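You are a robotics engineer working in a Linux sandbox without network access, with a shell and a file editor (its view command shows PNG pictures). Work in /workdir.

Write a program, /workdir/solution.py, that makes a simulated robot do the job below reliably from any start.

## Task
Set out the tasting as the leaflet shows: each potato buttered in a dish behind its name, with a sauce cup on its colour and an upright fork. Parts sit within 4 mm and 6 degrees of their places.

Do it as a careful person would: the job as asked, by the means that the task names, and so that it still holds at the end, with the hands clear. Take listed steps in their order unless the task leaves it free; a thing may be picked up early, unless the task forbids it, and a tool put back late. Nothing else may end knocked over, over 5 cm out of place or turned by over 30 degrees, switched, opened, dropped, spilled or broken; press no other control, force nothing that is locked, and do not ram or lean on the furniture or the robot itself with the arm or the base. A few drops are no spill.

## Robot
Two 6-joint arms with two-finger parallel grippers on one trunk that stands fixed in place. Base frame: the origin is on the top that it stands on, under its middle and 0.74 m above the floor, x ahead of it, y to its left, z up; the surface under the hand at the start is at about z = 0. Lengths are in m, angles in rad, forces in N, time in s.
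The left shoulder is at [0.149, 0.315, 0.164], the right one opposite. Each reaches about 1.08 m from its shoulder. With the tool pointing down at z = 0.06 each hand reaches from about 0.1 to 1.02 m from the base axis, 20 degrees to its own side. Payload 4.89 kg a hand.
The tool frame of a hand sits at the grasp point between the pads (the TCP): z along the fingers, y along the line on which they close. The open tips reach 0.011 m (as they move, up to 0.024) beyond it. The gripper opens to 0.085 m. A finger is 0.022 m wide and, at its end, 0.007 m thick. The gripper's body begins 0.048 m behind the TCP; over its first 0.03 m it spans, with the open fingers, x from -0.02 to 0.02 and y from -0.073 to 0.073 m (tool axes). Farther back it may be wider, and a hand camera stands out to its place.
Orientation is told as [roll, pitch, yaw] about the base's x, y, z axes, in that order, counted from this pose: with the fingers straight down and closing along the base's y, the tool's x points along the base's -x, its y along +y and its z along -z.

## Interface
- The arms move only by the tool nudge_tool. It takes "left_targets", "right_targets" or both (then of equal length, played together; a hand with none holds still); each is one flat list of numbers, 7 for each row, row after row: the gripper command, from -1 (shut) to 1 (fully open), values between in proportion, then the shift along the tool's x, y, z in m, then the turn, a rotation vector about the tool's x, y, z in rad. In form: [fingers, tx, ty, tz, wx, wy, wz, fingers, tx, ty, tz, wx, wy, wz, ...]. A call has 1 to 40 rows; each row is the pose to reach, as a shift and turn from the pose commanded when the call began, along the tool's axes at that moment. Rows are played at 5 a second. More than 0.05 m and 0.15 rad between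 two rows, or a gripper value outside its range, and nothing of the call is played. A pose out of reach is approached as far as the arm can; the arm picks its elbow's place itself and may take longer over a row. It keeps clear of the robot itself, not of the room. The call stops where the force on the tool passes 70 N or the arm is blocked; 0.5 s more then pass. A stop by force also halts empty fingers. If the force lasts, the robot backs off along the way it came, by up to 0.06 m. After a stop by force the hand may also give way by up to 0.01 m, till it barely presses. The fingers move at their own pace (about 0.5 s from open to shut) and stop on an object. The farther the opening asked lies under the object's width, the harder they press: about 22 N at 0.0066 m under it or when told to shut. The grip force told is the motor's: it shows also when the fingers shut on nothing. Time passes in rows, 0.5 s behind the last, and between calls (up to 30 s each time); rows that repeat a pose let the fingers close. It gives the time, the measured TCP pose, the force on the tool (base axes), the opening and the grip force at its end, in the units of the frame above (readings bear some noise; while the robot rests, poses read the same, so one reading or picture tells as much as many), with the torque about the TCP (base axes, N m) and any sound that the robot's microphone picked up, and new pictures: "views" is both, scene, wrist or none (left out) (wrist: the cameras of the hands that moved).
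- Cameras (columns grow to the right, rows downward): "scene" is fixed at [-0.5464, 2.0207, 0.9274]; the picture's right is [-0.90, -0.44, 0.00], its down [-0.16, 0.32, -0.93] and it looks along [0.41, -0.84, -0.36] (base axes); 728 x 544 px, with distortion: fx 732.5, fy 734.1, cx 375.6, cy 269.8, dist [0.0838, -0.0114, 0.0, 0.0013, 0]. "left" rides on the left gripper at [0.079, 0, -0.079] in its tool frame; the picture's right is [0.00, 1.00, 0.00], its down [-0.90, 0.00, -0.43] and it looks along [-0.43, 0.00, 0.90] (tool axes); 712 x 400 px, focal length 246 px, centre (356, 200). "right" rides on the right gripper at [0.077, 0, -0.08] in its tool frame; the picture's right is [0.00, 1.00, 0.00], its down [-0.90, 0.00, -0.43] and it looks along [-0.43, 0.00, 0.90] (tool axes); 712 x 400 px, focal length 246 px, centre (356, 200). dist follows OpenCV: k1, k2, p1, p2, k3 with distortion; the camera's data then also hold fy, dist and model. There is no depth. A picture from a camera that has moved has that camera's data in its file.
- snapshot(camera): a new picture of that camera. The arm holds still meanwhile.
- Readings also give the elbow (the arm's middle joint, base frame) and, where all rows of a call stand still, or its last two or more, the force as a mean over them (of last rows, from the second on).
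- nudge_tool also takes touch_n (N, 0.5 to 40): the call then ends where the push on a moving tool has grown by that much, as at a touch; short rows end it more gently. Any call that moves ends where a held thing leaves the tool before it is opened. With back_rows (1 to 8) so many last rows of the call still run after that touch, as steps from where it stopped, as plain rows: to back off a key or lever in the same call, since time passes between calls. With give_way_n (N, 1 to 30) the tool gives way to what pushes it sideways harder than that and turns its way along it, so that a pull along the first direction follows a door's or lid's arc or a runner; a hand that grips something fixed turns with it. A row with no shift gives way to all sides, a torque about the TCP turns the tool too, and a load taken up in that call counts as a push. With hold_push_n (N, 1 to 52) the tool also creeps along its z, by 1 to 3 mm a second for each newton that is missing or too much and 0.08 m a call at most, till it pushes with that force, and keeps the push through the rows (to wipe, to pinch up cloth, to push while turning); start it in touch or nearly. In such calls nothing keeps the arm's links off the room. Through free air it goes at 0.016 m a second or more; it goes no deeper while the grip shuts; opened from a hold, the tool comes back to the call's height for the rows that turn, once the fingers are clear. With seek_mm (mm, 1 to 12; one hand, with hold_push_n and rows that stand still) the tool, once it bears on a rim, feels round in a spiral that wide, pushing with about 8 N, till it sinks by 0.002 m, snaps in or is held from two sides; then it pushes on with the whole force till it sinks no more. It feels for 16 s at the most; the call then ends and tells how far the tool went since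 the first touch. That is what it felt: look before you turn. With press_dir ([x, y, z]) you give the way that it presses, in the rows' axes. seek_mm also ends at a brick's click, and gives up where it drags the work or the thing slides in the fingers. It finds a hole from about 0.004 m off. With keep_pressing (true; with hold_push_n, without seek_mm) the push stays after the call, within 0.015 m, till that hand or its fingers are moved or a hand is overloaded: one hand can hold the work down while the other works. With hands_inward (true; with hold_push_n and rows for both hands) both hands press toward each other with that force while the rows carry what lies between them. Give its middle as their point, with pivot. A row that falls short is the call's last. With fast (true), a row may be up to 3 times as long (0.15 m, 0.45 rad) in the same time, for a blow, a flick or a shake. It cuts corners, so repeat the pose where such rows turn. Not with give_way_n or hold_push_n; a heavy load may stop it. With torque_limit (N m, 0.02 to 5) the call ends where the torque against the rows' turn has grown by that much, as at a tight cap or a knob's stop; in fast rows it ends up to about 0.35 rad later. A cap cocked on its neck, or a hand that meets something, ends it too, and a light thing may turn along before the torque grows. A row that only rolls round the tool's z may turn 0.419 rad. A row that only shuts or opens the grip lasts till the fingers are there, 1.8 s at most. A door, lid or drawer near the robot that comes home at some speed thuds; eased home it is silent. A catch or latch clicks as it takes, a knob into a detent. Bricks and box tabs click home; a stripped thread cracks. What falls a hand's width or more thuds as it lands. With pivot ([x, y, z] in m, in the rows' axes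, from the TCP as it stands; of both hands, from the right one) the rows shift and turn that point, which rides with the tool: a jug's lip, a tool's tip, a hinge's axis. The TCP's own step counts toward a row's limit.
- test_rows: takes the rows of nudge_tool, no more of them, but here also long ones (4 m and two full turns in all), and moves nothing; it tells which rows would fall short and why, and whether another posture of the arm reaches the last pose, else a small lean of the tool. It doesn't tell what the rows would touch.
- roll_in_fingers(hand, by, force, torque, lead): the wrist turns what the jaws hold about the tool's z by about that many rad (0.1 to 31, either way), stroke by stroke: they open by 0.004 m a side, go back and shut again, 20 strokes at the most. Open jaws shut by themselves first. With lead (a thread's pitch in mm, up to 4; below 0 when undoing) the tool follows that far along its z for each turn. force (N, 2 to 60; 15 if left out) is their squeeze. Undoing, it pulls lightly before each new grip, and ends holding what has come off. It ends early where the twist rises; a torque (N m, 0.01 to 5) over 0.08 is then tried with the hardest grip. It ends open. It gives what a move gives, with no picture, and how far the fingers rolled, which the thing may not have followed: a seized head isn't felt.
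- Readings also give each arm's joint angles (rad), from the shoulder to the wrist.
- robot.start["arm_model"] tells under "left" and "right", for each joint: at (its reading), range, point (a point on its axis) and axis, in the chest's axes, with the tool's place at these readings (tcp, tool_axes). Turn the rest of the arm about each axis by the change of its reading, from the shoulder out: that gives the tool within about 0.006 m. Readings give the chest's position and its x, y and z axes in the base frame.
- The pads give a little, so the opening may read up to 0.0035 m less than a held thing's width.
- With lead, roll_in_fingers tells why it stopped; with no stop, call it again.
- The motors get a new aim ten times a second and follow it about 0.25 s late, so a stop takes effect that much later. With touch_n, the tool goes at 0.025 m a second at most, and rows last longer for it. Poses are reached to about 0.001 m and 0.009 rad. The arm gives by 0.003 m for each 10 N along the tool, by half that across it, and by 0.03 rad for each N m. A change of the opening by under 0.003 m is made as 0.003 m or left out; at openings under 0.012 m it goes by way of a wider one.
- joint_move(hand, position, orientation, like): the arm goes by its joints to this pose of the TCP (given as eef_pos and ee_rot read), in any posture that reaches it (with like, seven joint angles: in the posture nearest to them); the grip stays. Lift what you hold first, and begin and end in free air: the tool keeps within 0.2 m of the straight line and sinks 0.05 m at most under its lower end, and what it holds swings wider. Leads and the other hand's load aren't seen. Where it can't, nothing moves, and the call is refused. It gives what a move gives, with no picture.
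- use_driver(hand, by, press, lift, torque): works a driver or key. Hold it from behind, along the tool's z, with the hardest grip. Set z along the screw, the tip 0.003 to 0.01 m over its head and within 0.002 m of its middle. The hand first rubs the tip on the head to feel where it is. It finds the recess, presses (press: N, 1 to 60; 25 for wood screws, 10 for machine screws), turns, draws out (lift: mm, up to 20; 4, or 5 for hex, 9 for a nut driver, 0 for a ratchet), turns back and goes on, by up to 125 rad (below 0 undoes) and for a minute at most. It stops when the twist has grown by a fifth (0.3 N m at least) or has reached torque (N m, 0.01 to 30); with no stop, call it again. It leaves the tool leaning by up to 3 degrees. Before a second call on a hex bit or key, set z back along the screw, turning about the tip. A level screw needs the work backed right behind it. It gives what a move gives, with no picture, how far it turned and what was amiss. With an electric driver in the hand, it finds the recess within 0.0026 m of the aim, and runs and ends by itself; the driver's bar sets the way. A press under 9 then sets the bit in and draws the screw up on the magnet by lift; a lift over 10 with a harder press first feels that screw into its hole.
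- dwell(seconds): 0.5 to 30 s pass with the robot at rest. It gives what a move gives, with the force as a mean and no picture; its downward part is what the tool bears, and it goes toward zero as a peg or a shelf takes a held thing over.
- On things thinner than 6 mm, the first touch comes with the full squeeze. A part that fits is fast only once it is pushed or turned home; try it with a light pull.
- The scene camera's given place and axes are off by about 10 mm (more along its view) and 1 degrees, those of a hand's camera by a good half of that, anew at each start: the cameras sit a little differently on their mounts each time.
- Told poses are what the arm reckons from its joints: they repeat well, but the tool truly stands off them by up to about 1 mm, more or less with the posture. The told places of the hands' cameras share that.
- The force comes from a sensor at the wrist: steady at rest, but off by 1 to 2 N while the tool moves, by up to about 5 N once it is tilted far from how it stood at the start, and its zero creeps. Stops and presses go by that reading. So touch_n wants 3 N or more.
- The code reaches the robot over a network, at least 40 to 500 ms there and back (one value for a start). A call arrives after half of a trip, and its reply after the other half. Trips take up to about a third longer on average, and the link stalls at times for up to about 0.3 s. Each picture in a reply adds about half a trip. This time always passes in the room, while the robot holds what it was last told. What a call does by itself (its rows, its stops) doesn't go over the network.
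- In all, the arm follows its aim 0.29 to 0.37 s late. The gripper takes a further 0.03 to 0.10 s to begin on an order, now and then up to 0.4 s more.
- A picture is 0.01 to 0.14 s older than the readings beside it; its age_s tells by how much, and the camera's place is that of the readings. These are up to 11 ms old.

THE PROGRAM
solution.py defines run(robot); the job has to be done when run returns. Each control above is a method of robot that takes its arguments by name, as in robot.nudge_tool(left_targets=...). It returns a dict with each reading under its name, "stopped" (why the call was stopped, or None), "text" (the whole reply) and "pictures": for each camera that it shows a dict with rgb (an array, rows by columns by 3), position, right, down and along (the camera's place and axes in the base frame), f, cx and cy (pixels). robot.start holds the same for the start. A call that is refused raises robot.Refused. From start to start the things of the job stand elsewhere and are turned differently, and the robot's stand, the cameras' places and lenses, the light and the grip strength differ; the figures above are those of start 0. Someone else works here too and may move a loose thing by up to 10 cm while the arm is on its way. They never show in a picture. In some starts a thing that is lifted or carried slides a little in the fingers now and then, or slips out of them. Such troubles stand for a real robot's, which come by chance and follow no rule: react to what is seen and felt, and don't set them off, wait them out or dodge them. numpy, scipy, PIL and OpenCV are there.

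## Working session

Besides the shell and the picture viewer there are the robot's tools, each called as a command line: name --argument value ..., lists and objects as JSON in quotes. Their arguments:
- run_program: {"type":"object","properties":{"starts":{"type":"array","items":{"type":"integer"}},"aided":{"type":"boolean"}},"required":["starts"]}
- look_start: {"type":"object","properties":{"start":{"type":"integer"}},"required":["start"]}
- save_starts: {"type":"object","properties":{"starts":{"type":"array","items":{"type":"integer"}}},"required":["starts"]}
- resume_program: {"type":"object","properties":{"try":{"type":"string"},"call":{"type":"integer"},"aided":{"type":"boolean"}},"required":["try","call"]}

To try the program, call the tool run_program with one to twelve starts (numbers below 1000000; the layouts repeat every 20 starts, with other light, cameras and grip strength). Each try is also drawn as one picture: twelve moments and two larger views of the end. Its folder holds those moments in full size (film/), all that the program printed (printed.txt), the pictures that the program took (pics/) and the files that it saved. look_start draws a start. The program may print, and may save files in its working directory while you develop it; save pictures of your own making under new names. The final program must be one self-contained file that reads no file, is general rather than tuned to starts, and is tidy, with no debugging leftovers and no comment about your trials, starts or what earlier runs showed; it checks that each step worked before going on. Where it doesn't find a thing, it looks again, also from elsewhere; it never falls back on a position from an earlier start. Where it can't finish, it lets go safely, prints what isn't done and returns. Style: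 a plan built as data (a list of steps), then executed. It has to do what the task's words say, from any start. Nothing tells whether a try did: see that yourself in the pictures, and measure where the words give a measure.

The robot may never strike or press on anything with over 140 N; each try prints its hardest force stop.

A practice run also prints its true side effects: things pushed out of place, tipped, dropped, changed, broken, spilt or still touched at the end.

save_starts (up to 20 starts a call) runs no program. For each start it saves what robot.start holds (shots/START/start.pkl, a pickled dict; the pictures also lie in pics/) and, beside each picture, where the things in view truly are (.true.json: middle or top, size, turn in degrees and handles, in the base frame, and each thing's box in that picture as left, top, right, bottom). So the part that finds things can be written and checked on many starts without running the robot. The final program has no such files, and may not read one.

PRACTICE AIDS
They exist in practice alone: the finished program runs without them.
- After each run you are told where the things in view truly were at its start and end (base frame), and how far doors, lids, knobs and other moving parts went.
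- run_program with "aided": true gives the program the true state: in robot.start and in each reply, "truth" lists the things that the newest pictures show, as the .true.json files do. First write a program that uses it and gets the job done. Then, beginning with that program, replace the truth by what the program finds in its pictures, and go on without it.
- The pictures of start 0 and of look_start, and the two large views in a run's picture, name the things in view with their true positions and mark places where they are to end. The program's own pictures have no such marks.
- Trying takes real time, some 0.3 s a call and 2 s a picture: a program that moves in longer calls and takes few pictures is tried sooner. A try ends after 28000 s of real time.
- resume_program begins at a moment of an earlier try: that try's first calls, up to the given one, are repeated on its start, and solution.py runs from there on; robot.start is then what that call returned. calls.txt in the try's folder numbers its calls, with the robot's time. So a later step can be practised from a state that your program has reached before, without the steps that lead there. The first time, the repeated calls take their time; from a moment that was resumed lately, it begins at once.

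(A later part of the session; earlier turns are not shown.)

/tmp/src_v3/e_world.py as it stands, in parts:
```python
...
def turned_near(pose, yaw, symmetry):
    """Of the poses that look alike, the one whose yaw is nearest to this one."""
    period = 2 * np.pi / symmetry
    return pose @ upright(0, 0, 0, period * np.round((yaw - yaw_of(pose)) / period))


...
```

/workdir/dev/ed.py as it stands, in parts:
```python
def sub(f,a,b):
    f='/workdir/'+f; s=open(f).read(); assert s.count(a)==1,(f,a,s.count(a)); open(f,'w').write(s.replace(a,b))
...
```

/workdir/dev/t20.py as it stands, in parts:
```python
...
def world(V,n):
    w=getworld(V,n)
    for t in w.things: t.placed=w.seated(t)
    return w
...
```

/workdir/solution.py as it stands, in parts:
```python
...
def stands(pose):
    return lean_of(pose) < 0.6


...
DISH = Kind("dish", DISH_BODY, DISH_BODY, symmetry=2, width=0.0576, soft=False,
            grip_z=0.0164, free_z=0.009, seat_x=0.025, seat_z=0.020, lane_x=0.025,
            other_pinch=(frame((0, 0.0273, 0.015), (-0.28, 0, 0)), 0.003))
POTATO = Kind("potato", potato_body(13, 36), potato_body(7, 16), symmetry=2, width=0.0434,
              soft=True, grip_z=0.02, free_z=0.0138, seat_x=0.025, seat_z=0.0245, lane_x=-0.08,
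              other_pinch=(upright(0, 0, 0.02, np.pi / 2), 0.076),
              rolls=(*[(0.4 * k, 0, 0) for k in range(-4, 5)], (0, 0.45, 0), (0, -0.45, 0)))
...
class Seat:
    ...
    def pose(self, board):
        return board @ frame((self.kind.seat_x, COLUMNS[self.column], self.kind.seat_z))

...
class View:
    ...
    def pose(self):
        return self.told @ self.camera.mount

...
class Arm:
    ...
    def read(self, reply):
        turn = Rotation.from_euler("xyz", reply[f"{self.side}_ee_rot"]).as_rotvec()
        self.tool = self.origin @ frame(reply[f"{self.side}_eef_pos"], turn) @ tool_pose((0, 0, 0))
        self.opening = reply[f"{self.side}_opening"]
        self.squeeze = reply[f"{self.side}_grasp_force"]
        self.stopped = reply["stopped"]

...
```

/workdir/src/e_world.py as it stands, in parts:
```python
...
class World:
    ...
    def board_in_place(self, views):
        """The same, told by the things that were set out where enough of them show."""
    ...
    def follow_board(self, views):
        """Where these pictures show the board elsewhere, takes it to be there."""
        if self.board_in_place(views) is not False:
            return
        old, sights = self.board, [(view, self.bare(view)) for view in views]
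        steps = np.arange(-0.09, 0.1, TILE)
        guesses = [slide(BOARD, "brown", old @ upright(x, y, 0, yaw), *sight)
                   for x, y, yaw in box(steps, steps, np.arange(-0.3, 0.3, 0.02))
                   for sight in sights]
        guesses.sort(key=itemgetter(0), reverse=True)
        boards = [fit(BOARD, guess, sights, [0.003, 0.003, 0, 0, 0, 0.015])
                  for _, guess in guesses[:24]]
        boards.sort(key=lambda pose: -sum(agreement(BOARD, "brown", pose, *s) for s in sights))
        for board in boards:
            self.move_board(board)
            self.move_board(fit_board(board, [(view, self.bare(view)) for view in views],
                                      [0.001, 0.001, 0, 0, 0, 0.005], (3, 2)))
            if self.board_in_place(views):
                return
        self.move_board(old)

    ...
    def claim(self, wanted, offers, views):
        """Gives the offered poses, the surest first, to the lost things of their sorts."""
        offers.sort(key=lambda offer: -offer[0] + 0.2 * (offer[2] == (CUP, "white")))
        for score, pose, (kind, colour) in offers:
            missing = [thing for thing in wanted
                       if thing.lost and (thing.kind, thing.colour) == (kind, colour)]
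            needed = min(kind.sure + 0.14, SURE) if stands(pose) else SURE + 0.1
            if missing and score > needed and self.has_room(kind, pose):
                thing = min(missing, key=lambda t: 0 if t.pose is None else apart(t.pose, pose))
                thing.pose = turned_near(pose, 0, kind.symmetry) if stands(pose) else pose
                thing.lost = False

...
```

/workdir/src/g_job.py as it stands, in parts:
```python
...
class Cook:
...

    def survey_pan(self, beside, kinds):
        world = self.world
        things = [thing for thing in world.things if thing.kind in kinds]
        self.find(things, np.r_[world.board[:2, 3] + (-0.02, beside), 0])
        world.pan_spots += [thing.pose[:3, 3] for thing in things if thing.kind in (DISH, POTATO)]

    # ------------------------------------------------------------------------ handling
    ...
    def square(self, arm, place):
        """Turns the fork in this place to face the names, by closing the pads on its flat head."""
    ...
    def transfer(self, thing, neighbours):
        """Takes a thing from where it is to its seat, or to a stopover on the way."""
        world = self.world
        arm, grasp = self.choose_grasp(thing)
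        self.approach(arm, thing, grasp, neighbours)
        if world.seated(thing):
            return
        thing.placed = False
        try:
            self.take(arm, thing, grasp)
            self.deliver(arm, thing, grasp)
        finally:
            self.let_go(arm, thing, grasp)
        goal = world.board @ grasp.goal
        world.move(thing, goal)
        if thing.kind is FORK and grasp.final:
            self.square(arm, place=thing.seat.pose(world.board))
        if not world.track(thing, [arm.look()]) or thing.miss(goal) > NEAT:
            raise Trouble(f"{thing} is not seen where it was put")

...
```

run_program --starts '[141,143,144,145,146,147,148,158]'

```text
start 141: the program ran to its end; ended at 1155 s after 564 calls; force stops 0; side effects: none; picture: runs/029_start141/film.png
truly, at the start (base frame, m): tasting board middle [0.348, 0.024, 0.012], turned -87.0 degrees; oval dish middle [0.263, 0.282, 0.013], turned -88.0 degrees; baked russet potato middle [0.442, -0.282, 0.021], turned 2.0 degrees; butter cube middle [0.288, -0.44, 0.013], turned -89.0 degrees; orange sauce cup middle [0.295, 0.452, 0.021], turned -90.0 degrees; tasting fork middle [0.23, -0.269, 0.055], turned -92.0 degrees; oval dish middle [0.263, 0.372, 0.013], turned -93.0 degrees; baked red potato middle [0.33, -0.278, 0.021], turned -5.0 degrees; white sauce cup middle [0.439, 0.452, 0.021], turned -90.0 degrees; tasting fork middle [0.229, -0.313, 0.055], turned -92.0 degrees; oval dish middle [0.399, 0.282, 0.013], turned -91.0 degrees; baked gold potato middle [0.44, -0.364, 0.021], turned 0.0 degrees; butter cube middle [0.4, -0.443, 0.013], turned -91.0 degrees; green sauce cup middle [0.223, 0.452, 0.021], turned -90.0 degrees; tasting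 fork middle [0.228, -0.357, 0.055], turned -92.0 degrees; oval dish middle [0.399, 0.372, 0.013], turned -88.0 degrees
truly, at the end (base frame, m): tasting board middle [0.348, 0.024, 0.012], turned -87.0 degrees; oval dish middle [0.375, -0.016, 0.029], turned -87.0 degrees; baked russet potato middle [0.367, 0.151, 0.042], turned 3.0 degrees; butter cube middle [0.371, 0.067, 0.062], turned -87.0 degrees; orange sauce cup middle [0.283, 0.148, 0.033], turned -87.0 degrees; tasting fork middle [0.451, -0.097, 0.055], turned -87.0 degrees; oval dish middle [0.368, 0.151, 0.029], turned -86.0 degrees; baked red potato middle [0.371, 0.068, 0.042], turned 3.0 degrees; butter cube middle [0.367, 0.152, 0.062], turned -87.0 degrees; white sauce cup middle [0.287, 0.064, 0.033], turned -87.0 degrees; tasting fork middle [0.446, -0.013, 0.055], turned -87.0 degrees; oval dish middle [0.379, -0.1, 0.029], turned -87.0 degrees; baked gold potato middle [0.376, -0.016, 0.042], turned 3.0 degrees; butter cube middle [0.376, -0.016, 0.062], turned -88.0 degrees; green sauce cup middle [0.289, -0.02, 0.033], turned -88.0 degrees; tasting fork middle [0.442, 0.071, 0.055], turned -87.0 degrees
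setting out the potato at GOLD: the gold potato is not between the fingers
The tasting is set out.

start 143: the program ran to its end; ended at 886 s after 524 calls; force stops 0; side effects: none; picture: runs/029_start143/film.png
truly, at the start (base frame, m): tasting board middle [0.331, 0.03, 0.012], turned -91.0 degrees; oval dish middle [0.285, 0.315, 0.013], turned -81.0 degrees; baked russet potato middle [0.422, -0.264, 0.021], turned 2.0 degrees; butter cube middle [0.266, -0.42, 0.013], turned -89.0 degrees; tasting fork middle [0.21, -0.249, 0.055], turned -92.0 degrees; oval dish middle [0.274, 0.404, 0.013], turned -86.0 degrees; baked red potato middle [0.31, -0.259, 0.021], turned -5.0 degrees; butter cube middle [0.322, -0.423, 0.013], turned -96.0 degrees; white sauce cup middle [0.438, 0.506, 0.021], turned -83.0 degrees; tasting fork middle [0.209, -0.293, 0.055], turned -92.0 degrees; oval dish middle [0.42, 0.332, 0.013], turned -84.0 degrees; baked gold potato middle [0.419, -0.346, 0.021], turned 0.0 degrees; butter cube middle [0.378, -0.425, 0.013], turned -91.0 degrees; tasting fork middle [0.207, -0.337, 0.055], turned -92.0 degrees; oval dish middle [0.409, 0.421, 0.013], turned -81.0 degrees; baked purple potato middle [0.307, -0.341, 0.021], turned -7.0 degrees
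truly, at the end (base frame, m): tasting board middle [0.331, 0.03, 0.012], turned -91.0 degrees; oval dish middle [0.354, -0.096, 0.029], turned -91.0 degrees; baked russet potato middle [0.359, 0.155, 0.042], turned -1.0 degrees; butter cube middle [0.357, 0.072, 0.062], turned -91.0 degrees; orange sauce cup middle [0.275, 0.158, 0.033], turned -84.0 degrees; tasting fork middle [0.426, -0.098, 0.055], turned -91.0 degrees; oval dish middle [0.357, 0.072, 0.029], turned -91.0 degrees; baked red potato middle [0.357, 0.071, 0.042], turned 0.0 degrees; butter cube middle [0.359, 0.156, 0.062], turned -91.0 degrees; white sauce cup middle [0.272, 0.074, 0.033], turned -83.0 degrees; tasting fork middle [0.428, -0.014, 0.055], turned -91.0 degrees; oval dish middle [0.356, -0.012, 0.029], turned -91.0 degrees; baked gold potato middle [0.356, -0.013, 0.042], turned -2.0 degrees; butter cube middle [0.355, -0.011, 0.062], turned -91.0 degrees; green sauce cup middle [0.271, -0.01, 0.033], turned -84.0 degrees; tasting fork middle [0.429, 0.07, 0.055], turned -91.0 degrees
The tasting is set out.

start 144: the program ran to its end; ended at 913 s after 615 calls; force stops 0; side effects: none; picture: runs/029_start144/film.png
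truly, at the start (base frame, m): tasting board middle [0.322, 0.109, 0.012], turned -90.0 degrees; oval dish middle [0.267, 0.423, 0.013], turned -93.0 degrees; baked russet potato middle [0.404, -0.177, 0.021], turned 4.0 degrees; butter cube middle [0.256, -0.34, 0.013], turned -87.0 degrees; orange sauce cup middle [0.314, 0.589, 0.021], turned -95.0 degrees; tasting fork middle [0.192, -0.172, 0.055], turned -90.0 degrees; oval dish middle [0.275, 0.512, 0.013], turned -98.0 degrees; baked red potato middle [0.292, -0.177, 0.021], turned -3.0 degrees; butter cube middle [0.312, -0.34, 0.013], turned -94.0 degrees; white sauce cup middle [0.457, 0.577, 0.021], turned -95.0 degrees; tasting fork middle [0.192, -0.216, 0.055], turned -90.0 degrees; oval dish middle [0.403, 0.411, 0.013], turned -96.0 degrees; baked gold potato middle [0.405, -0.259, 0.021], turned 2.0 degrees; butter cube middle [0.368, -0.34, 0.013], turned -89.0 degrees; green sauce cup middle [0.242, 0.595, 0.021], turned -95.0 degrees; tasting fork middle [0.193, -0.26, 0.055], turned -90.0 degrees
truly, at the end (base frame, m): tasting board middle [0.322, 0.109, 0.012], turned -90.0 degrees; oval dish middle [0.348, 0.067, 0.029], turned -89.0 degrees; baked russet potato middle [0.345, 0.236, 0.042], turned 1.0 degrees; butter cube middle [0.347, 0.068, 0.062], turned -90.0 degrees; orange sauce cup middle [0.26, 0.234, 0.033], turned -95.0 degrees; tasting fork middle [0.419, -0.017, 0.055], turned -89.0 degrees; oval dish middle [0.346, 0.235, 0.029], turned -89.0 degrees; baked red potato middle [0.346, 0.151, 0.042], turned 2.0 degrees; butter cube middle [0.344, 0.235, 0.062], turned -89.0 degrees; white sauce cup middle [0.262, 0.151, 0.033], turned -95.0 degrees; tasting fork middle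 [0.419, 0.067, 0.055], turned -89.0 degrees; oval dish middle [0.348, -0.018, 0.029], turned -90.0 degrees; baked gold potato middle [0.347, 0.067, 0.042], turned 0.0 degrees; butter cube middle [0.347, 0.151, 0.062], turned -89.0 degrees; green sauce cup middle [0.262, 0.066, 0.033], turned -95.0 degrees; oval dish middle [0.346, 0.151, 0.029], turned -90.0 degrees
setting out the butter cube at RUSSET: the yellow butter cube is not seen where it was put
The tasting is set out.

start 145: the program ran to its end; ended at 929 s after 515 calls; force stops 0; side effects: none; picture: runs/029_start145/film.png
truly, at the start (base frame, m): tasting board middle [0.353, 0.013, 0.012], turned -89.0 degrees; oval dish middle [0.263, 0.282, 0.013], turned -88.0 degrees; baked russet potato middle [0.437, -0.293, 0.021], turned 1.0 degrees; butter cube middle [0.28, -0.448, 0.013], turned -90.0 degrees; orange sauce cup middle [0.295, 0.452, 0.021], turned -90.0 degrees; tasting fork middle [0.226, -0.276, 0.055], turned -93.0 degrees; oval dish middle [0.263, 0.372, 0.013], turned -93.0 degrees; baked red potato middle [0.325, -0.287, 0.021], turned -6.0 degrees; butter cube middle [0.336, -0.451, 0.013], turned -97.0 degrees; white sauce cup middle [0.439, 0.452, 0.021], turned -90.0 degrees; tasting fork middle [0.223, -0.32, 0.055], turned -93.0 degrees; oval dish middle [0.399, 0.282, 0.013], turned -91.0 degrees; baked gold potato middle [0.433, -0.375, 0.021], turned -1.0 degrees; butter cube middle [0.392, -0.454, 0.013], turned -92.0 degrees; green sauce cup middle [0.223, 0.452, 0.021], turned -90.0 degrees; tasting fork middle [0.221, -0.364, 0.055], turned -93.0 degrees
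truly, at the end (base frame, m): tasting board middle [0.353, 0.013, 0.012], turned -89.0 degrees; oval dish middle [0.379, -0.028, 0.029], turned -88.0 degrees; baked russet potato middle [0.374, 0.14, 0.042], turned 1.0 degrees; butter cube middle [0.377, 0.056, 0.062], turned -89.0 degrees; orange sauce cup middle [0.291, 0.137, 0.033], turned -89.0 degrees; tasting fork middle [0.453, -0.111, 0.055], turned -89.0 degrees; oval dish middle [0.375, 0.139, 0.029], turned -89.0 degrees; baked red potato middle [0.377, 0.055, 0.042], turned 2.0 degrees; butter cube middle [0.374, 0.14, 0.062], turned -89.0 degrees; white sauce cup middle [0.291, 0.054, 0.033], turned -88.0 degrees; tasting fork middle [0.451, -0.027, 0.055], turned -89.0 degrees; oval dish middle [0.381, -0.112, 0.029], turned -88.0 degrees; baked gold potato middle [0.378, -0.027, 0.042], turned 0.0 degrees; butter cube middle [0.377, -0.028, 0.062], turned -89.0 degrees; green sauce cup middle [0.295, -0.03, 0.033], turned -89.0 degrees; tasting fork middle [0.448, 0.057, 0.055], turned -88.0 degrees
The tasting is set out.

start 146: the program ran to its end; ended at 982 s after 516 calls; force stops 0; side effects: none; picture: runs/029_start146/film.png
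truly, at the start (base frame, m): tasting board middle [0.356, 0.014, 0.012], turned -93.0 degrees; oval dish middle [0.284, 0.335, 0.013], turned -92.0 degrees; baked russet potato middle [0.423, -0.26, 0.021], turned 2.0 degrees; butter cube middle [0.268, -0.417, 0.013], turned -89.0 degrees; orange sauce cup middle [0.327, 0.503, 0.021], turned -94.0 degrees; tasting fork middle [0.211, -0.246, 0.055], turned -92.0 degrees; oval dish middle [0.29, 0.425, 0.013], turned -97.0 degrees; baked red potato middle [0.311, -0.256, 0.021], turned -5.0 degrees; butter cube middle [0.324, -0.419, 0.013], turned -96.0 degrees; white sauce cup middle [0.471, 0.493, 0.021], turned -94.0 degrees; tasting fork middle [0.209, -0.29, 0.055], turned -92.0 degrees; oval dish middle [0.419, 0.326, 0.013], turned -95.0 degrees; baked gold potato middle [0.42, -0.342, 0.021], turned 0.0 degrees; butter cube middle [0.38, -0.421, 0.013], turned -91.0 degrees; green sauce cup middle [0.256, 0.508, 0.021], turned -94.0 degrees; tasting fork middle [0.208, -0.334, 0.055], turned -92.0 degrees
truly, at the end (base frame, m): tasting board middle [0.356, 0.014, 0.012], turned -93.0 degrees; oval dish middle [0.38, -0.028, 0.029], turned -93.0 degrees; baked russet potato middle [0.386, 0.139, 0.042], turned -3.0 degrees; butter cube middle [0.38, -0.029, 0.062], turned -93.0 degrees; orange sauce cup middle [0.301, 0.143, 0.033], turned -96.0 degrees; tasting fork middle [0.448, -0.116, 0.055], turned -93.0 degrees; oval dish middle [0.387, 0.139, 0.029], turned -93.0 degrees; baked red potato middle [0.383, 0.055, 0.042], turned -2.0 degrees; butter cube middle [0.386, 0.139, 0.062], turned -93.0 degrees; white sauce cup middle [0.298, 0.06, 0.033], turned -98.0 degrees; tasting fork middle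 [0.452, -0.032, 0.055], turned -93.0 degrees; oval dish middle [0.376, -0.112, 0.029], turned -92.0 degrees; baked gold potato middle [0.38, -0.029, 0.042], turned -3.0 degrees; butter cube middle [0.383, 0.055, 0.062], turned -93.0 degrees; green sauce cup middle [0.295, -0.025, 0.033], turned -95.0 degrees; tasting fork middle [0.455, 0.052, 0.055], turned -93.0 degrees
The tasting is set out.

start 147: the program ran to its end; ended at 1070 s after 509 calls; force stops 0; side effects: none; picture: runs/029_start147/film.png
truly, at the start (base frame, m): tasting board middle [0.326, 0.023, 0.012], turned -91.0 degrees; oval dish middle [0.263, 0.282, 0.013], turned -88.0 degrees; baked russet potato middle [0.408, -0.23, 0.021], turned 8.0 degrees; butter cube middle [0.27, -0.402, 0.013], turned -83.0 degrees; tasting fork middle [0.196, -0.238, 0.055], turned -86.0 degrees; oval dish middle [0.263, 0.372, 0.013], turned -93.0 degrees; baked red potato middle [0.296, -0.237, 0.021], turned 1.0 degrees; butter cube middle [0.326, -0.399, 0.013], turned -90.0 degrees; white sauce cup middle [0.439, 0.452, 0.021], turned -90.0 degrees; tasting fork middle [0.199, -0.282, 0.055], turned -86.0 degrees; oval dish middle [0.399, 0.282, 0.013], turned -91.0 degrees; baked gold potato middle [0.413, -0.312, 0.021], turned 6.0 degrees; butter cube middle [0.382, -0.395, 0.013], turned -85.0 degrees; oval dish middle [0.399, 0.372, 0.013], turned -88.0 degrees; baked purple potato middle [0.301, -0.319, 0.021], turned -1.0 degrees; butter cube middle [0.438, -0.391, 0.013], turned -81.0 degrees
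truly, at the end (base frame, m): tasting board middle [0.326, 0.023, 0.012], turned -91.0 degrees; oval dish middle [0.349, -0.104, 0.029], turned -90.0 degrees; baked russet potato middle [0.352, 0.148, 0.042], turned 0.0 degrees; butter cube middle [0.35, -0.103, 0.062], turned -90.0 degrees; orange sauce cup middle [0.267, 0.149, 0.033], turned -91.0 degrees; tasting fork middle [0.421, -0.105, 0.055], turned -91.0 degrees; oval dish middle [0.351, 0.065, 0.029], turned -89.0 degrees; baked red potato middle [0.351, 0.064, 0.042], turned 0.0 degrees; butter cube middle [0.352, 0.148, 0.062], turned -91.0 degrees; white sauce cup middle [0.266, 0.066, 0.033], turned -91.0 degrees; tasting fork middle [0.422, -0.02, 0.055], turned -90.0 degrees; oval dish middle [0.35, -0.02, 0.029], turned -91.0 degrees; baked gold potato middle [0.351, -0.02, 0.042], turned -1.0 degrees; butter cube middle [0.352, 0.064, 0.062], turned -91.0 degrees; green sauce cup middle [0.265, -0.018, 0.033], turned -91.0 degrees; tasting fork middle [0.423, 0.063, 0.055], turned -90.0 degrees
The tasting is set out.

start 148: the program ran to its end; ended at 941 s after 516 calls; force stops 0; side effects: none; picture: runs/029_start148/film.png
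truly, at the start (base frame, m): tasting board middle [0.327, 0.012, 0.012], turned -89.0 degrees; oval dish middle [0.283, 0.328, 0.013], turned -90.0 degrees; baked russet potato middle [0.432, -0.271, 0.021], turned 4.0 degrees; butter cube middle [0.283, -0.434, 0.013], turned -87.0 degrees; orange sauce cup middle [0.322, 0.497, 0.021], turned -92.0 degrees; tasting fork middle [0.22, -0.264, 0.055], turned -90.0 degrees; oval dish middle [0.287, 0.418, 0.013], turned -95.0 degrees; baked red potato middle [0.32, -0.271, 0.021], turned -3.0 degrees; butter cube middle [0.339, -0.434, 0.013], turned -94.0 degrees; white sauce cup middle [0.466, 0.491, 0.021], turned -92.0 degrees; tasting fork middle [0.22, -0.308, 0.055], turned -90.0 degrees; oval dish middle [0.419, 0.323, 0.013], turned -93.0 degrees; baked gold potato middle [0.433, -0.353, 0.021], turned 2.0 degrees; butter cube middle [0.395, -0.434, 0.013], turned -89.0 degrees; green sauce cup middle [0.251, 0.5, 0.021], turned -92.0 degrees; tasting fork middle [0.22, -0.352, 0.055], turned -90.0 degrees
truly, at the end (base frame, m): tasting board middle [0.327, 0.012, 0.012], turned -89.0 degrees; oval dish middle [0.354, -0.113, 0.029], turned -88.0 degrees; baked russet potato middle [0.348, 0.138, 0.042], turned 2.0 degrees; butter cube middle [0.35, 0.055, 0.062], turned -89.0 degrees; orange sauce cup middle [0.264, 0.137, 0.033], turned -91.0 degrees; tasting fork middle [0.426, -0.111, 0.055], turned -89.0 degrees; oval dish middle [0.352, 0.055, 0.029], turned -89.0 degrees; baked red potato middle [0.35, 0.054, 0.042], turned 1.0 degrees; butter cube middle [0.349, 0.138, 0.062], turned -89.0 degrees; white sauce cup middle [0.266, 0.054, 0.033], turned -90.0 degrees; tasting fork middle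 [0.425, -0.028, 0.055], turned -88.0 degrees; oval dish middle [0.353, -0.029, 0.029], turned -89.0 degrees; baked gold potato middle [0.352, -0.03, 0.042], turned 1.0 degrees; butter cube middle [0.353, -0.029, 0.062], turned -88.0 degrees; green sauce cup middle [0.268, -0.031, 0.033], turned -89.0 degrees; oval dish middle [0.351, 0.139, 0.029], turned -89.0 degrees
The tasting is set out.

start 158: the program ran to its end; ended at 934 s after 638 calls; force stops 0; side effects: none; picture: runs/029_start158/film.png
truly, at the start (base frame, m): tasting board middle [0.324, 0.118, 0.012], turned -90.0 degrees; oval dish middle [0.266, 0.424, 0.013], turned -86.0 degrees; baked russet potato middle [0.433, -0.174, 0.021], turned 2.0 degrees; butter cube middle [0.277, -0.331, 0.013], turned -89.0 degrees; orange sauce cup middle [0.292, 0.595, 0.021], turned -88.0 degrees; tasting fork middle [0.221, -0.16, 0.055], turned -92.0 degrees; oval dish middle [0.263, 0.513, 0.013], turned -91.0 degrees; baked red potato middle [0.321, -0.17, 0.021], turned -5.0 degrees; butter cube middle [0.333, -0.333, 0.013], turned -96.0 degrees; white sauce cup middle [0.436, 0.6, 0.021], turned -88.0 degrees; tasting fork middle [0.219, -0.204, 0.055], turned -92.0 degrees; oval dish middle [0.402, 0.428, 0.013], turned -89.0 degrees; baked gold potato middle [0.43, -0.256, 0.021], turned 0.0 degrees; butter cube middle [0.389, -0.335, 0.013], turned -91.0 degrees; green sauce cup middle [0.22, 0.592, 0.021], turned -88.0 degrees; tasting fork middle [0.218, -0.248, 0.055], turned -92.0 degrees
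truly, at the end (base frame, m): tasting board middle [0.324, 0.118, 0.012], turned -90.0 degrees; oval dish middle [0.35, -0.008, 0.029], turned -89.0 degrees; baked russet potato middle [0.347, 0.245, 0.042], turned 0.0 degrees; butter cube middle [0.349, 0.161, 0.062], turned -89.0 degrees; orange sauce cup middle [0.262, 0.243, 0.033], turned -87.0 degrees; tasting fork middle [0.421, -0.008, 0.055], turned -89.0 degrees; oval dish middle [0.349, 0.159, 0.029], turned -90.0 degrees; baked red potato middle [0.348, 0.159, 0.042], turned 1.0 degrees; butter cube middle [0.348, 0.244, 0.062], turned -90.0 degrees; white sauce cup middle [0.264, 0.159, 0.033], turned -87.0 degrees; tasting fork middle [0.421, 0.076, 0.055], turned -90.0 degrees; oval dish middle [0.35, 0.076, 0.029], turned -91.0 degrees; baked gold potato middle [0.35, 0.075, 0.042], turned 0.0 degrees; butter cube middle [0.349, 0.077, 0.062], turned -90.0 degrees; green sauce cup middle [0.264, 0.075, 0.033], turned -86.0 degrees; tasting fork middle [0.421, 0.16, 0.055], turned -90.0 degrees
The tasting is set out.
```

```bash
cd /workdir; sed -n '/== setting out the butter cube at RUSSET/,/== setting out the butter cube at RED/p' runs/029_start144/out.txt | grep -v "test \|track the \(white\|red\|gold\|purple\|brown\)" | cut -c1-200 | head -34; grep -h FINAL runs/029*/out.txt | tr ' ' '\n' | grep : | awk -F'[:/]' '$2>1.9||$3>2.9||/\?/' | tr '\n' ' '; cat runs/029*/out.txt | grep "LOST\|LEAN" | cut -c1-150;  for f in runs/029*/out.txt; do grep -c "  grasp" $f; done | tr '\n' ' '; python - <<'E'
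import cv2,numpy as np,glob
ims=[cv2.imread(sorted(glob.glob(f'runs/029_start{s}/v*.png'))[-2])[20:300,130:580] for s in (143,144)]
cv2.imwrite('/tmp/m.png',cv2.resize(np.hstack(ims),None,fx=1.7,fy=1.7,interpolation=cv2.INTER_CUBIC))
E
```

```text
== setting out the butter cube at RUSSET
  grasp right cost 1.17 tilt 0.60 side -0 goal 0 w 0.0172 open 0.0332 13.1s
   #304 t372.0 r n19 [ 327.4 -340.9   98.8] [0.002, 0.599, -0.082] ask 33.2 op 33.6/0.1 F[1.2, 0.7, 0.6] 
  view 54
  track the yellow butter cube ok [0.92, 0.92] moved [-0.2  0.   0. ]  
  track the yellow butter cube ok [0.85, 0.85] moved [-0.1 -0.1  0. ]  
  track the yellow butter cube ok [0.87, 0.87] moved [-0.3  0.5  0. ]  
   #306 t377.1 r n20 [ 326.6 -340.8   38. ] [-0.007, 0.604, -0.07] ask 33.2 op 33.6/0.0 F[1.1, 0.2, 0.4] 
  view 55
  track the yellow butter cube ok [0.92, 0.92] moved [-0.1 -0.3  0. ]  
   #308 t378.5 r n2 [ 327.3 -340.2   38.3] [0.002, 0.6, -0.056] ask 33.2 op 33.6/0.0 F[1.3, -0.1, 0.0] 
   #309 t379.6 r n1 [ 327.3 -340.2   38.3] [0.002, 0.6, -0.056] ask 18.3 op 18.5/0.0 F[1.1, 0.2, 0.3] 
   #310 t380.5 r n1 [ 327.3 -340.2   38.3] [0.002, 0.6, -0.056] ask 16.4 op 16.4/3.4 F[1.0, 0.4, 0.5] 
   #311 t383.2 r n9 [ 326.4 -340.7   82. ] [0.002, 0.6, -0.056] ask 16.4 op 16.4/3.2 F[1.0, 0.0, -0.3] 
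   #312 t391.5 r n38 [358.3 236.2 113.2] [-0.003, 0.597, 0.01] ask 16.4 op 16.4/2.6 F[1.2, 0.2, -0.2] 
  view 56
  hold unmoved 0.27 [0.31, 0.68, 0.64, 0.6, 0.38, 0.44, 0.44, 0.66, 0.68, 0.63] slid [-0.  0.  0.] [ 0.  0. -0.] 
  boardfit n 134 0.97 [0.1 0.2]
   #314 t393.0 r n3 [360.9 235.8 102.1] [0.004, 0.602, 0.014] ask 16.4 op 16.4/3.4 F[1.1, 0.7, 0.2] 
   #315 t396.9 r n16 [358.6 236.3  87.6] [-0.003, 0.595, 0.011] ask 16.4 op 16.4/3.5 F[1.2, 0.4, 0.4] 
   #316 t398.0 r n1 [358.6 236.3  87.6] [-0.003, 0.595, 0.011] ask 23.2 op 23.1/0.1 F[1.2, 0.3, 0.0] 
   #317 t399.7 r n5 [359.1 235.9 147.5] [-0.003, 0.595, 0.011] ask 23.2 op 23.1/0.1 F[0.9, 0.5, -0.3] 
  view 57
  track the yellow butter cube LOST [0.24, 0.5] moved [0. 0. 0.] SEAT 0.0mm 0.0deg 
!! setting out the butter cube at RUSSET: the yellow butter cube is not seen where it was put
   #320 t402.0 r n6 [387.4 165.9 184. ] [-0.001, 0.251, 0.0] ask 85.0 op 85.1/0.0 F[0.5, 0.4, -0.3] 
  view 58
   #323 t404.1 r n6 [434.  235.7 163.6] [0.001, 0.545, 0.002] ask 85.0 op 84.7/0.1 F[1.0, 0.3, 0.4] 
  view 59
   #326 t406.2 r n6 [387.8 306.3 184.1] [0.003, 0.254, 0.0] ask 85.0 op 85.1/0.1 F[0.8, -0.2, -0.4] 
  view 60
  board in place True
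  track the russet potato ok [0.91, 0.91, 0.91, 0.91, 0.75, 0.86, 0.9, 0.9, 0.93, 0.93, 0.87, 0.83, 0.56, 0.79, 0.71, 0.65, 0.91, 0.9, 0.9, 0.93, 0.92, 0.88, 0.85, 0.62, 0.8, 0.91] moved [0.  0.1 0. ]
  cand the yellow butter cube 3.3s 0.65@34,24 0.41@36,23 0.40@36,23 0.40@32,23 0.39@34,7 0.39@32,24 0.38@32,8
d0:2.2/0.7 d1:2.2/1.2 d2:2.8/2.2   track the gold potato LOST [0.0, 0.0] moved [0. 0. 0.]  
  track the yellow butter cube LOST [0.24, 0.5] moved [0. 0. 0.] SEAT 0.0mm 0.0deg 
21 20 20 20 20 20 20 20 
```

View /tmp/m.png

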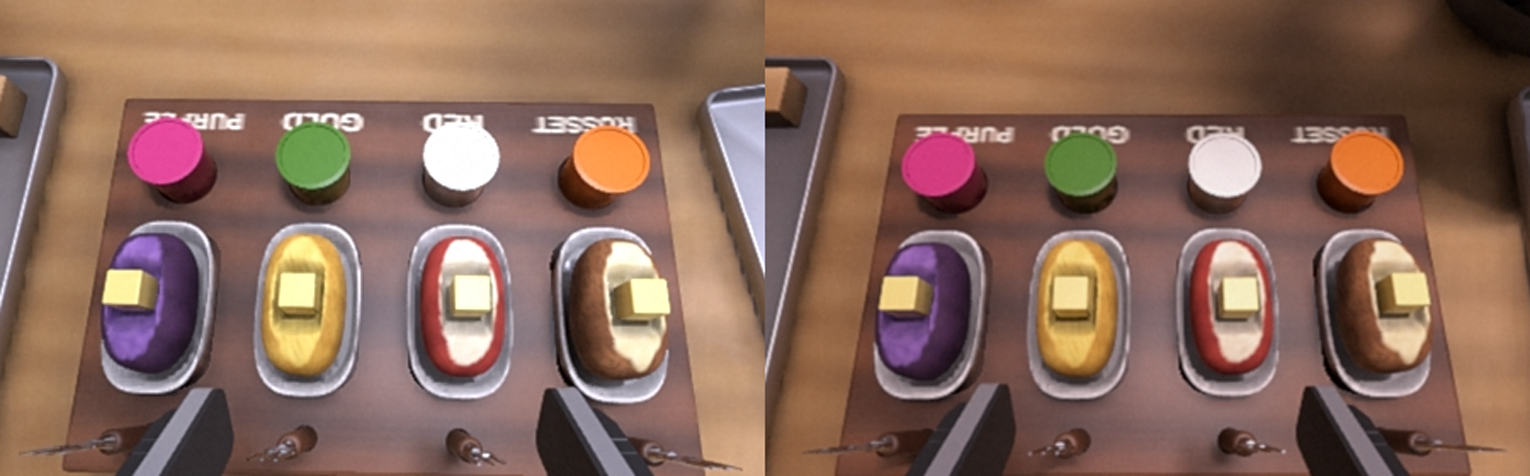

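```bash
cd /workdir; python - <<'E'
exec(open('dev/ed.py').read())
sub('src/e_world.py','''        if self.board_in_place(views) is not False:
            return
''','''        if not views or self.board_in_place(views) is not False:
            return
''')
sub('src/g_job.py','''        world.pan_spots += [thing.pose[:3, 3] for thing in things if thing.kind in (DISH, POTATO)]
''','')
sub('src/g_job.py','''    def survey_pan(self, beside, kinds):
''','''    def survey_pan(self, beside, kinds):
        """Finds all things of these kinds, looking first this far beside the board."""
''')
sub('src/e_world.py','''                thing.pose = turned_near(pose, 0, kind.symmetry) if stands(pose) else pose
''','''                if thing.pose is None and kind in (DISH, POTATO):
                    self.pan_spots.append(pose[:3, 3])
                thing.pose = turned_near(pose, 0, kind.symmetry) if stands(pose) else pose
''')
sub('src/g_job.py','self.square(arm, place=thing.seat.pose(world.board))','self.square(arm, thing.seat.pose(world.board))')
E
./build.sh; awk 'length>100{print FNR}' solution.py; grep -n "DEV\|open(\|pickle\|truth\|imwrite" solution.py; tail -12 solution.py; cp -r src /tmp/src_v6; md5sum solution.py
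```

```text
1691 solution.py
    return False


def run(robot):
    cook = Cook(robot, SEATS)
    for step in PLAN:
        if not perform(cook, step) and step.vital:
            break
    undone = [str(seat) for seat in SEATS if not cook.world.filled(seat)]
    if not perform(cook, ENDING):
        undone.append(ENDING.title)
    print("Not done: " + "; ".join(undone) if undone else "The tasting is set out.")
96d86de785693cfdc49547c359d9d42c  solution.py
```

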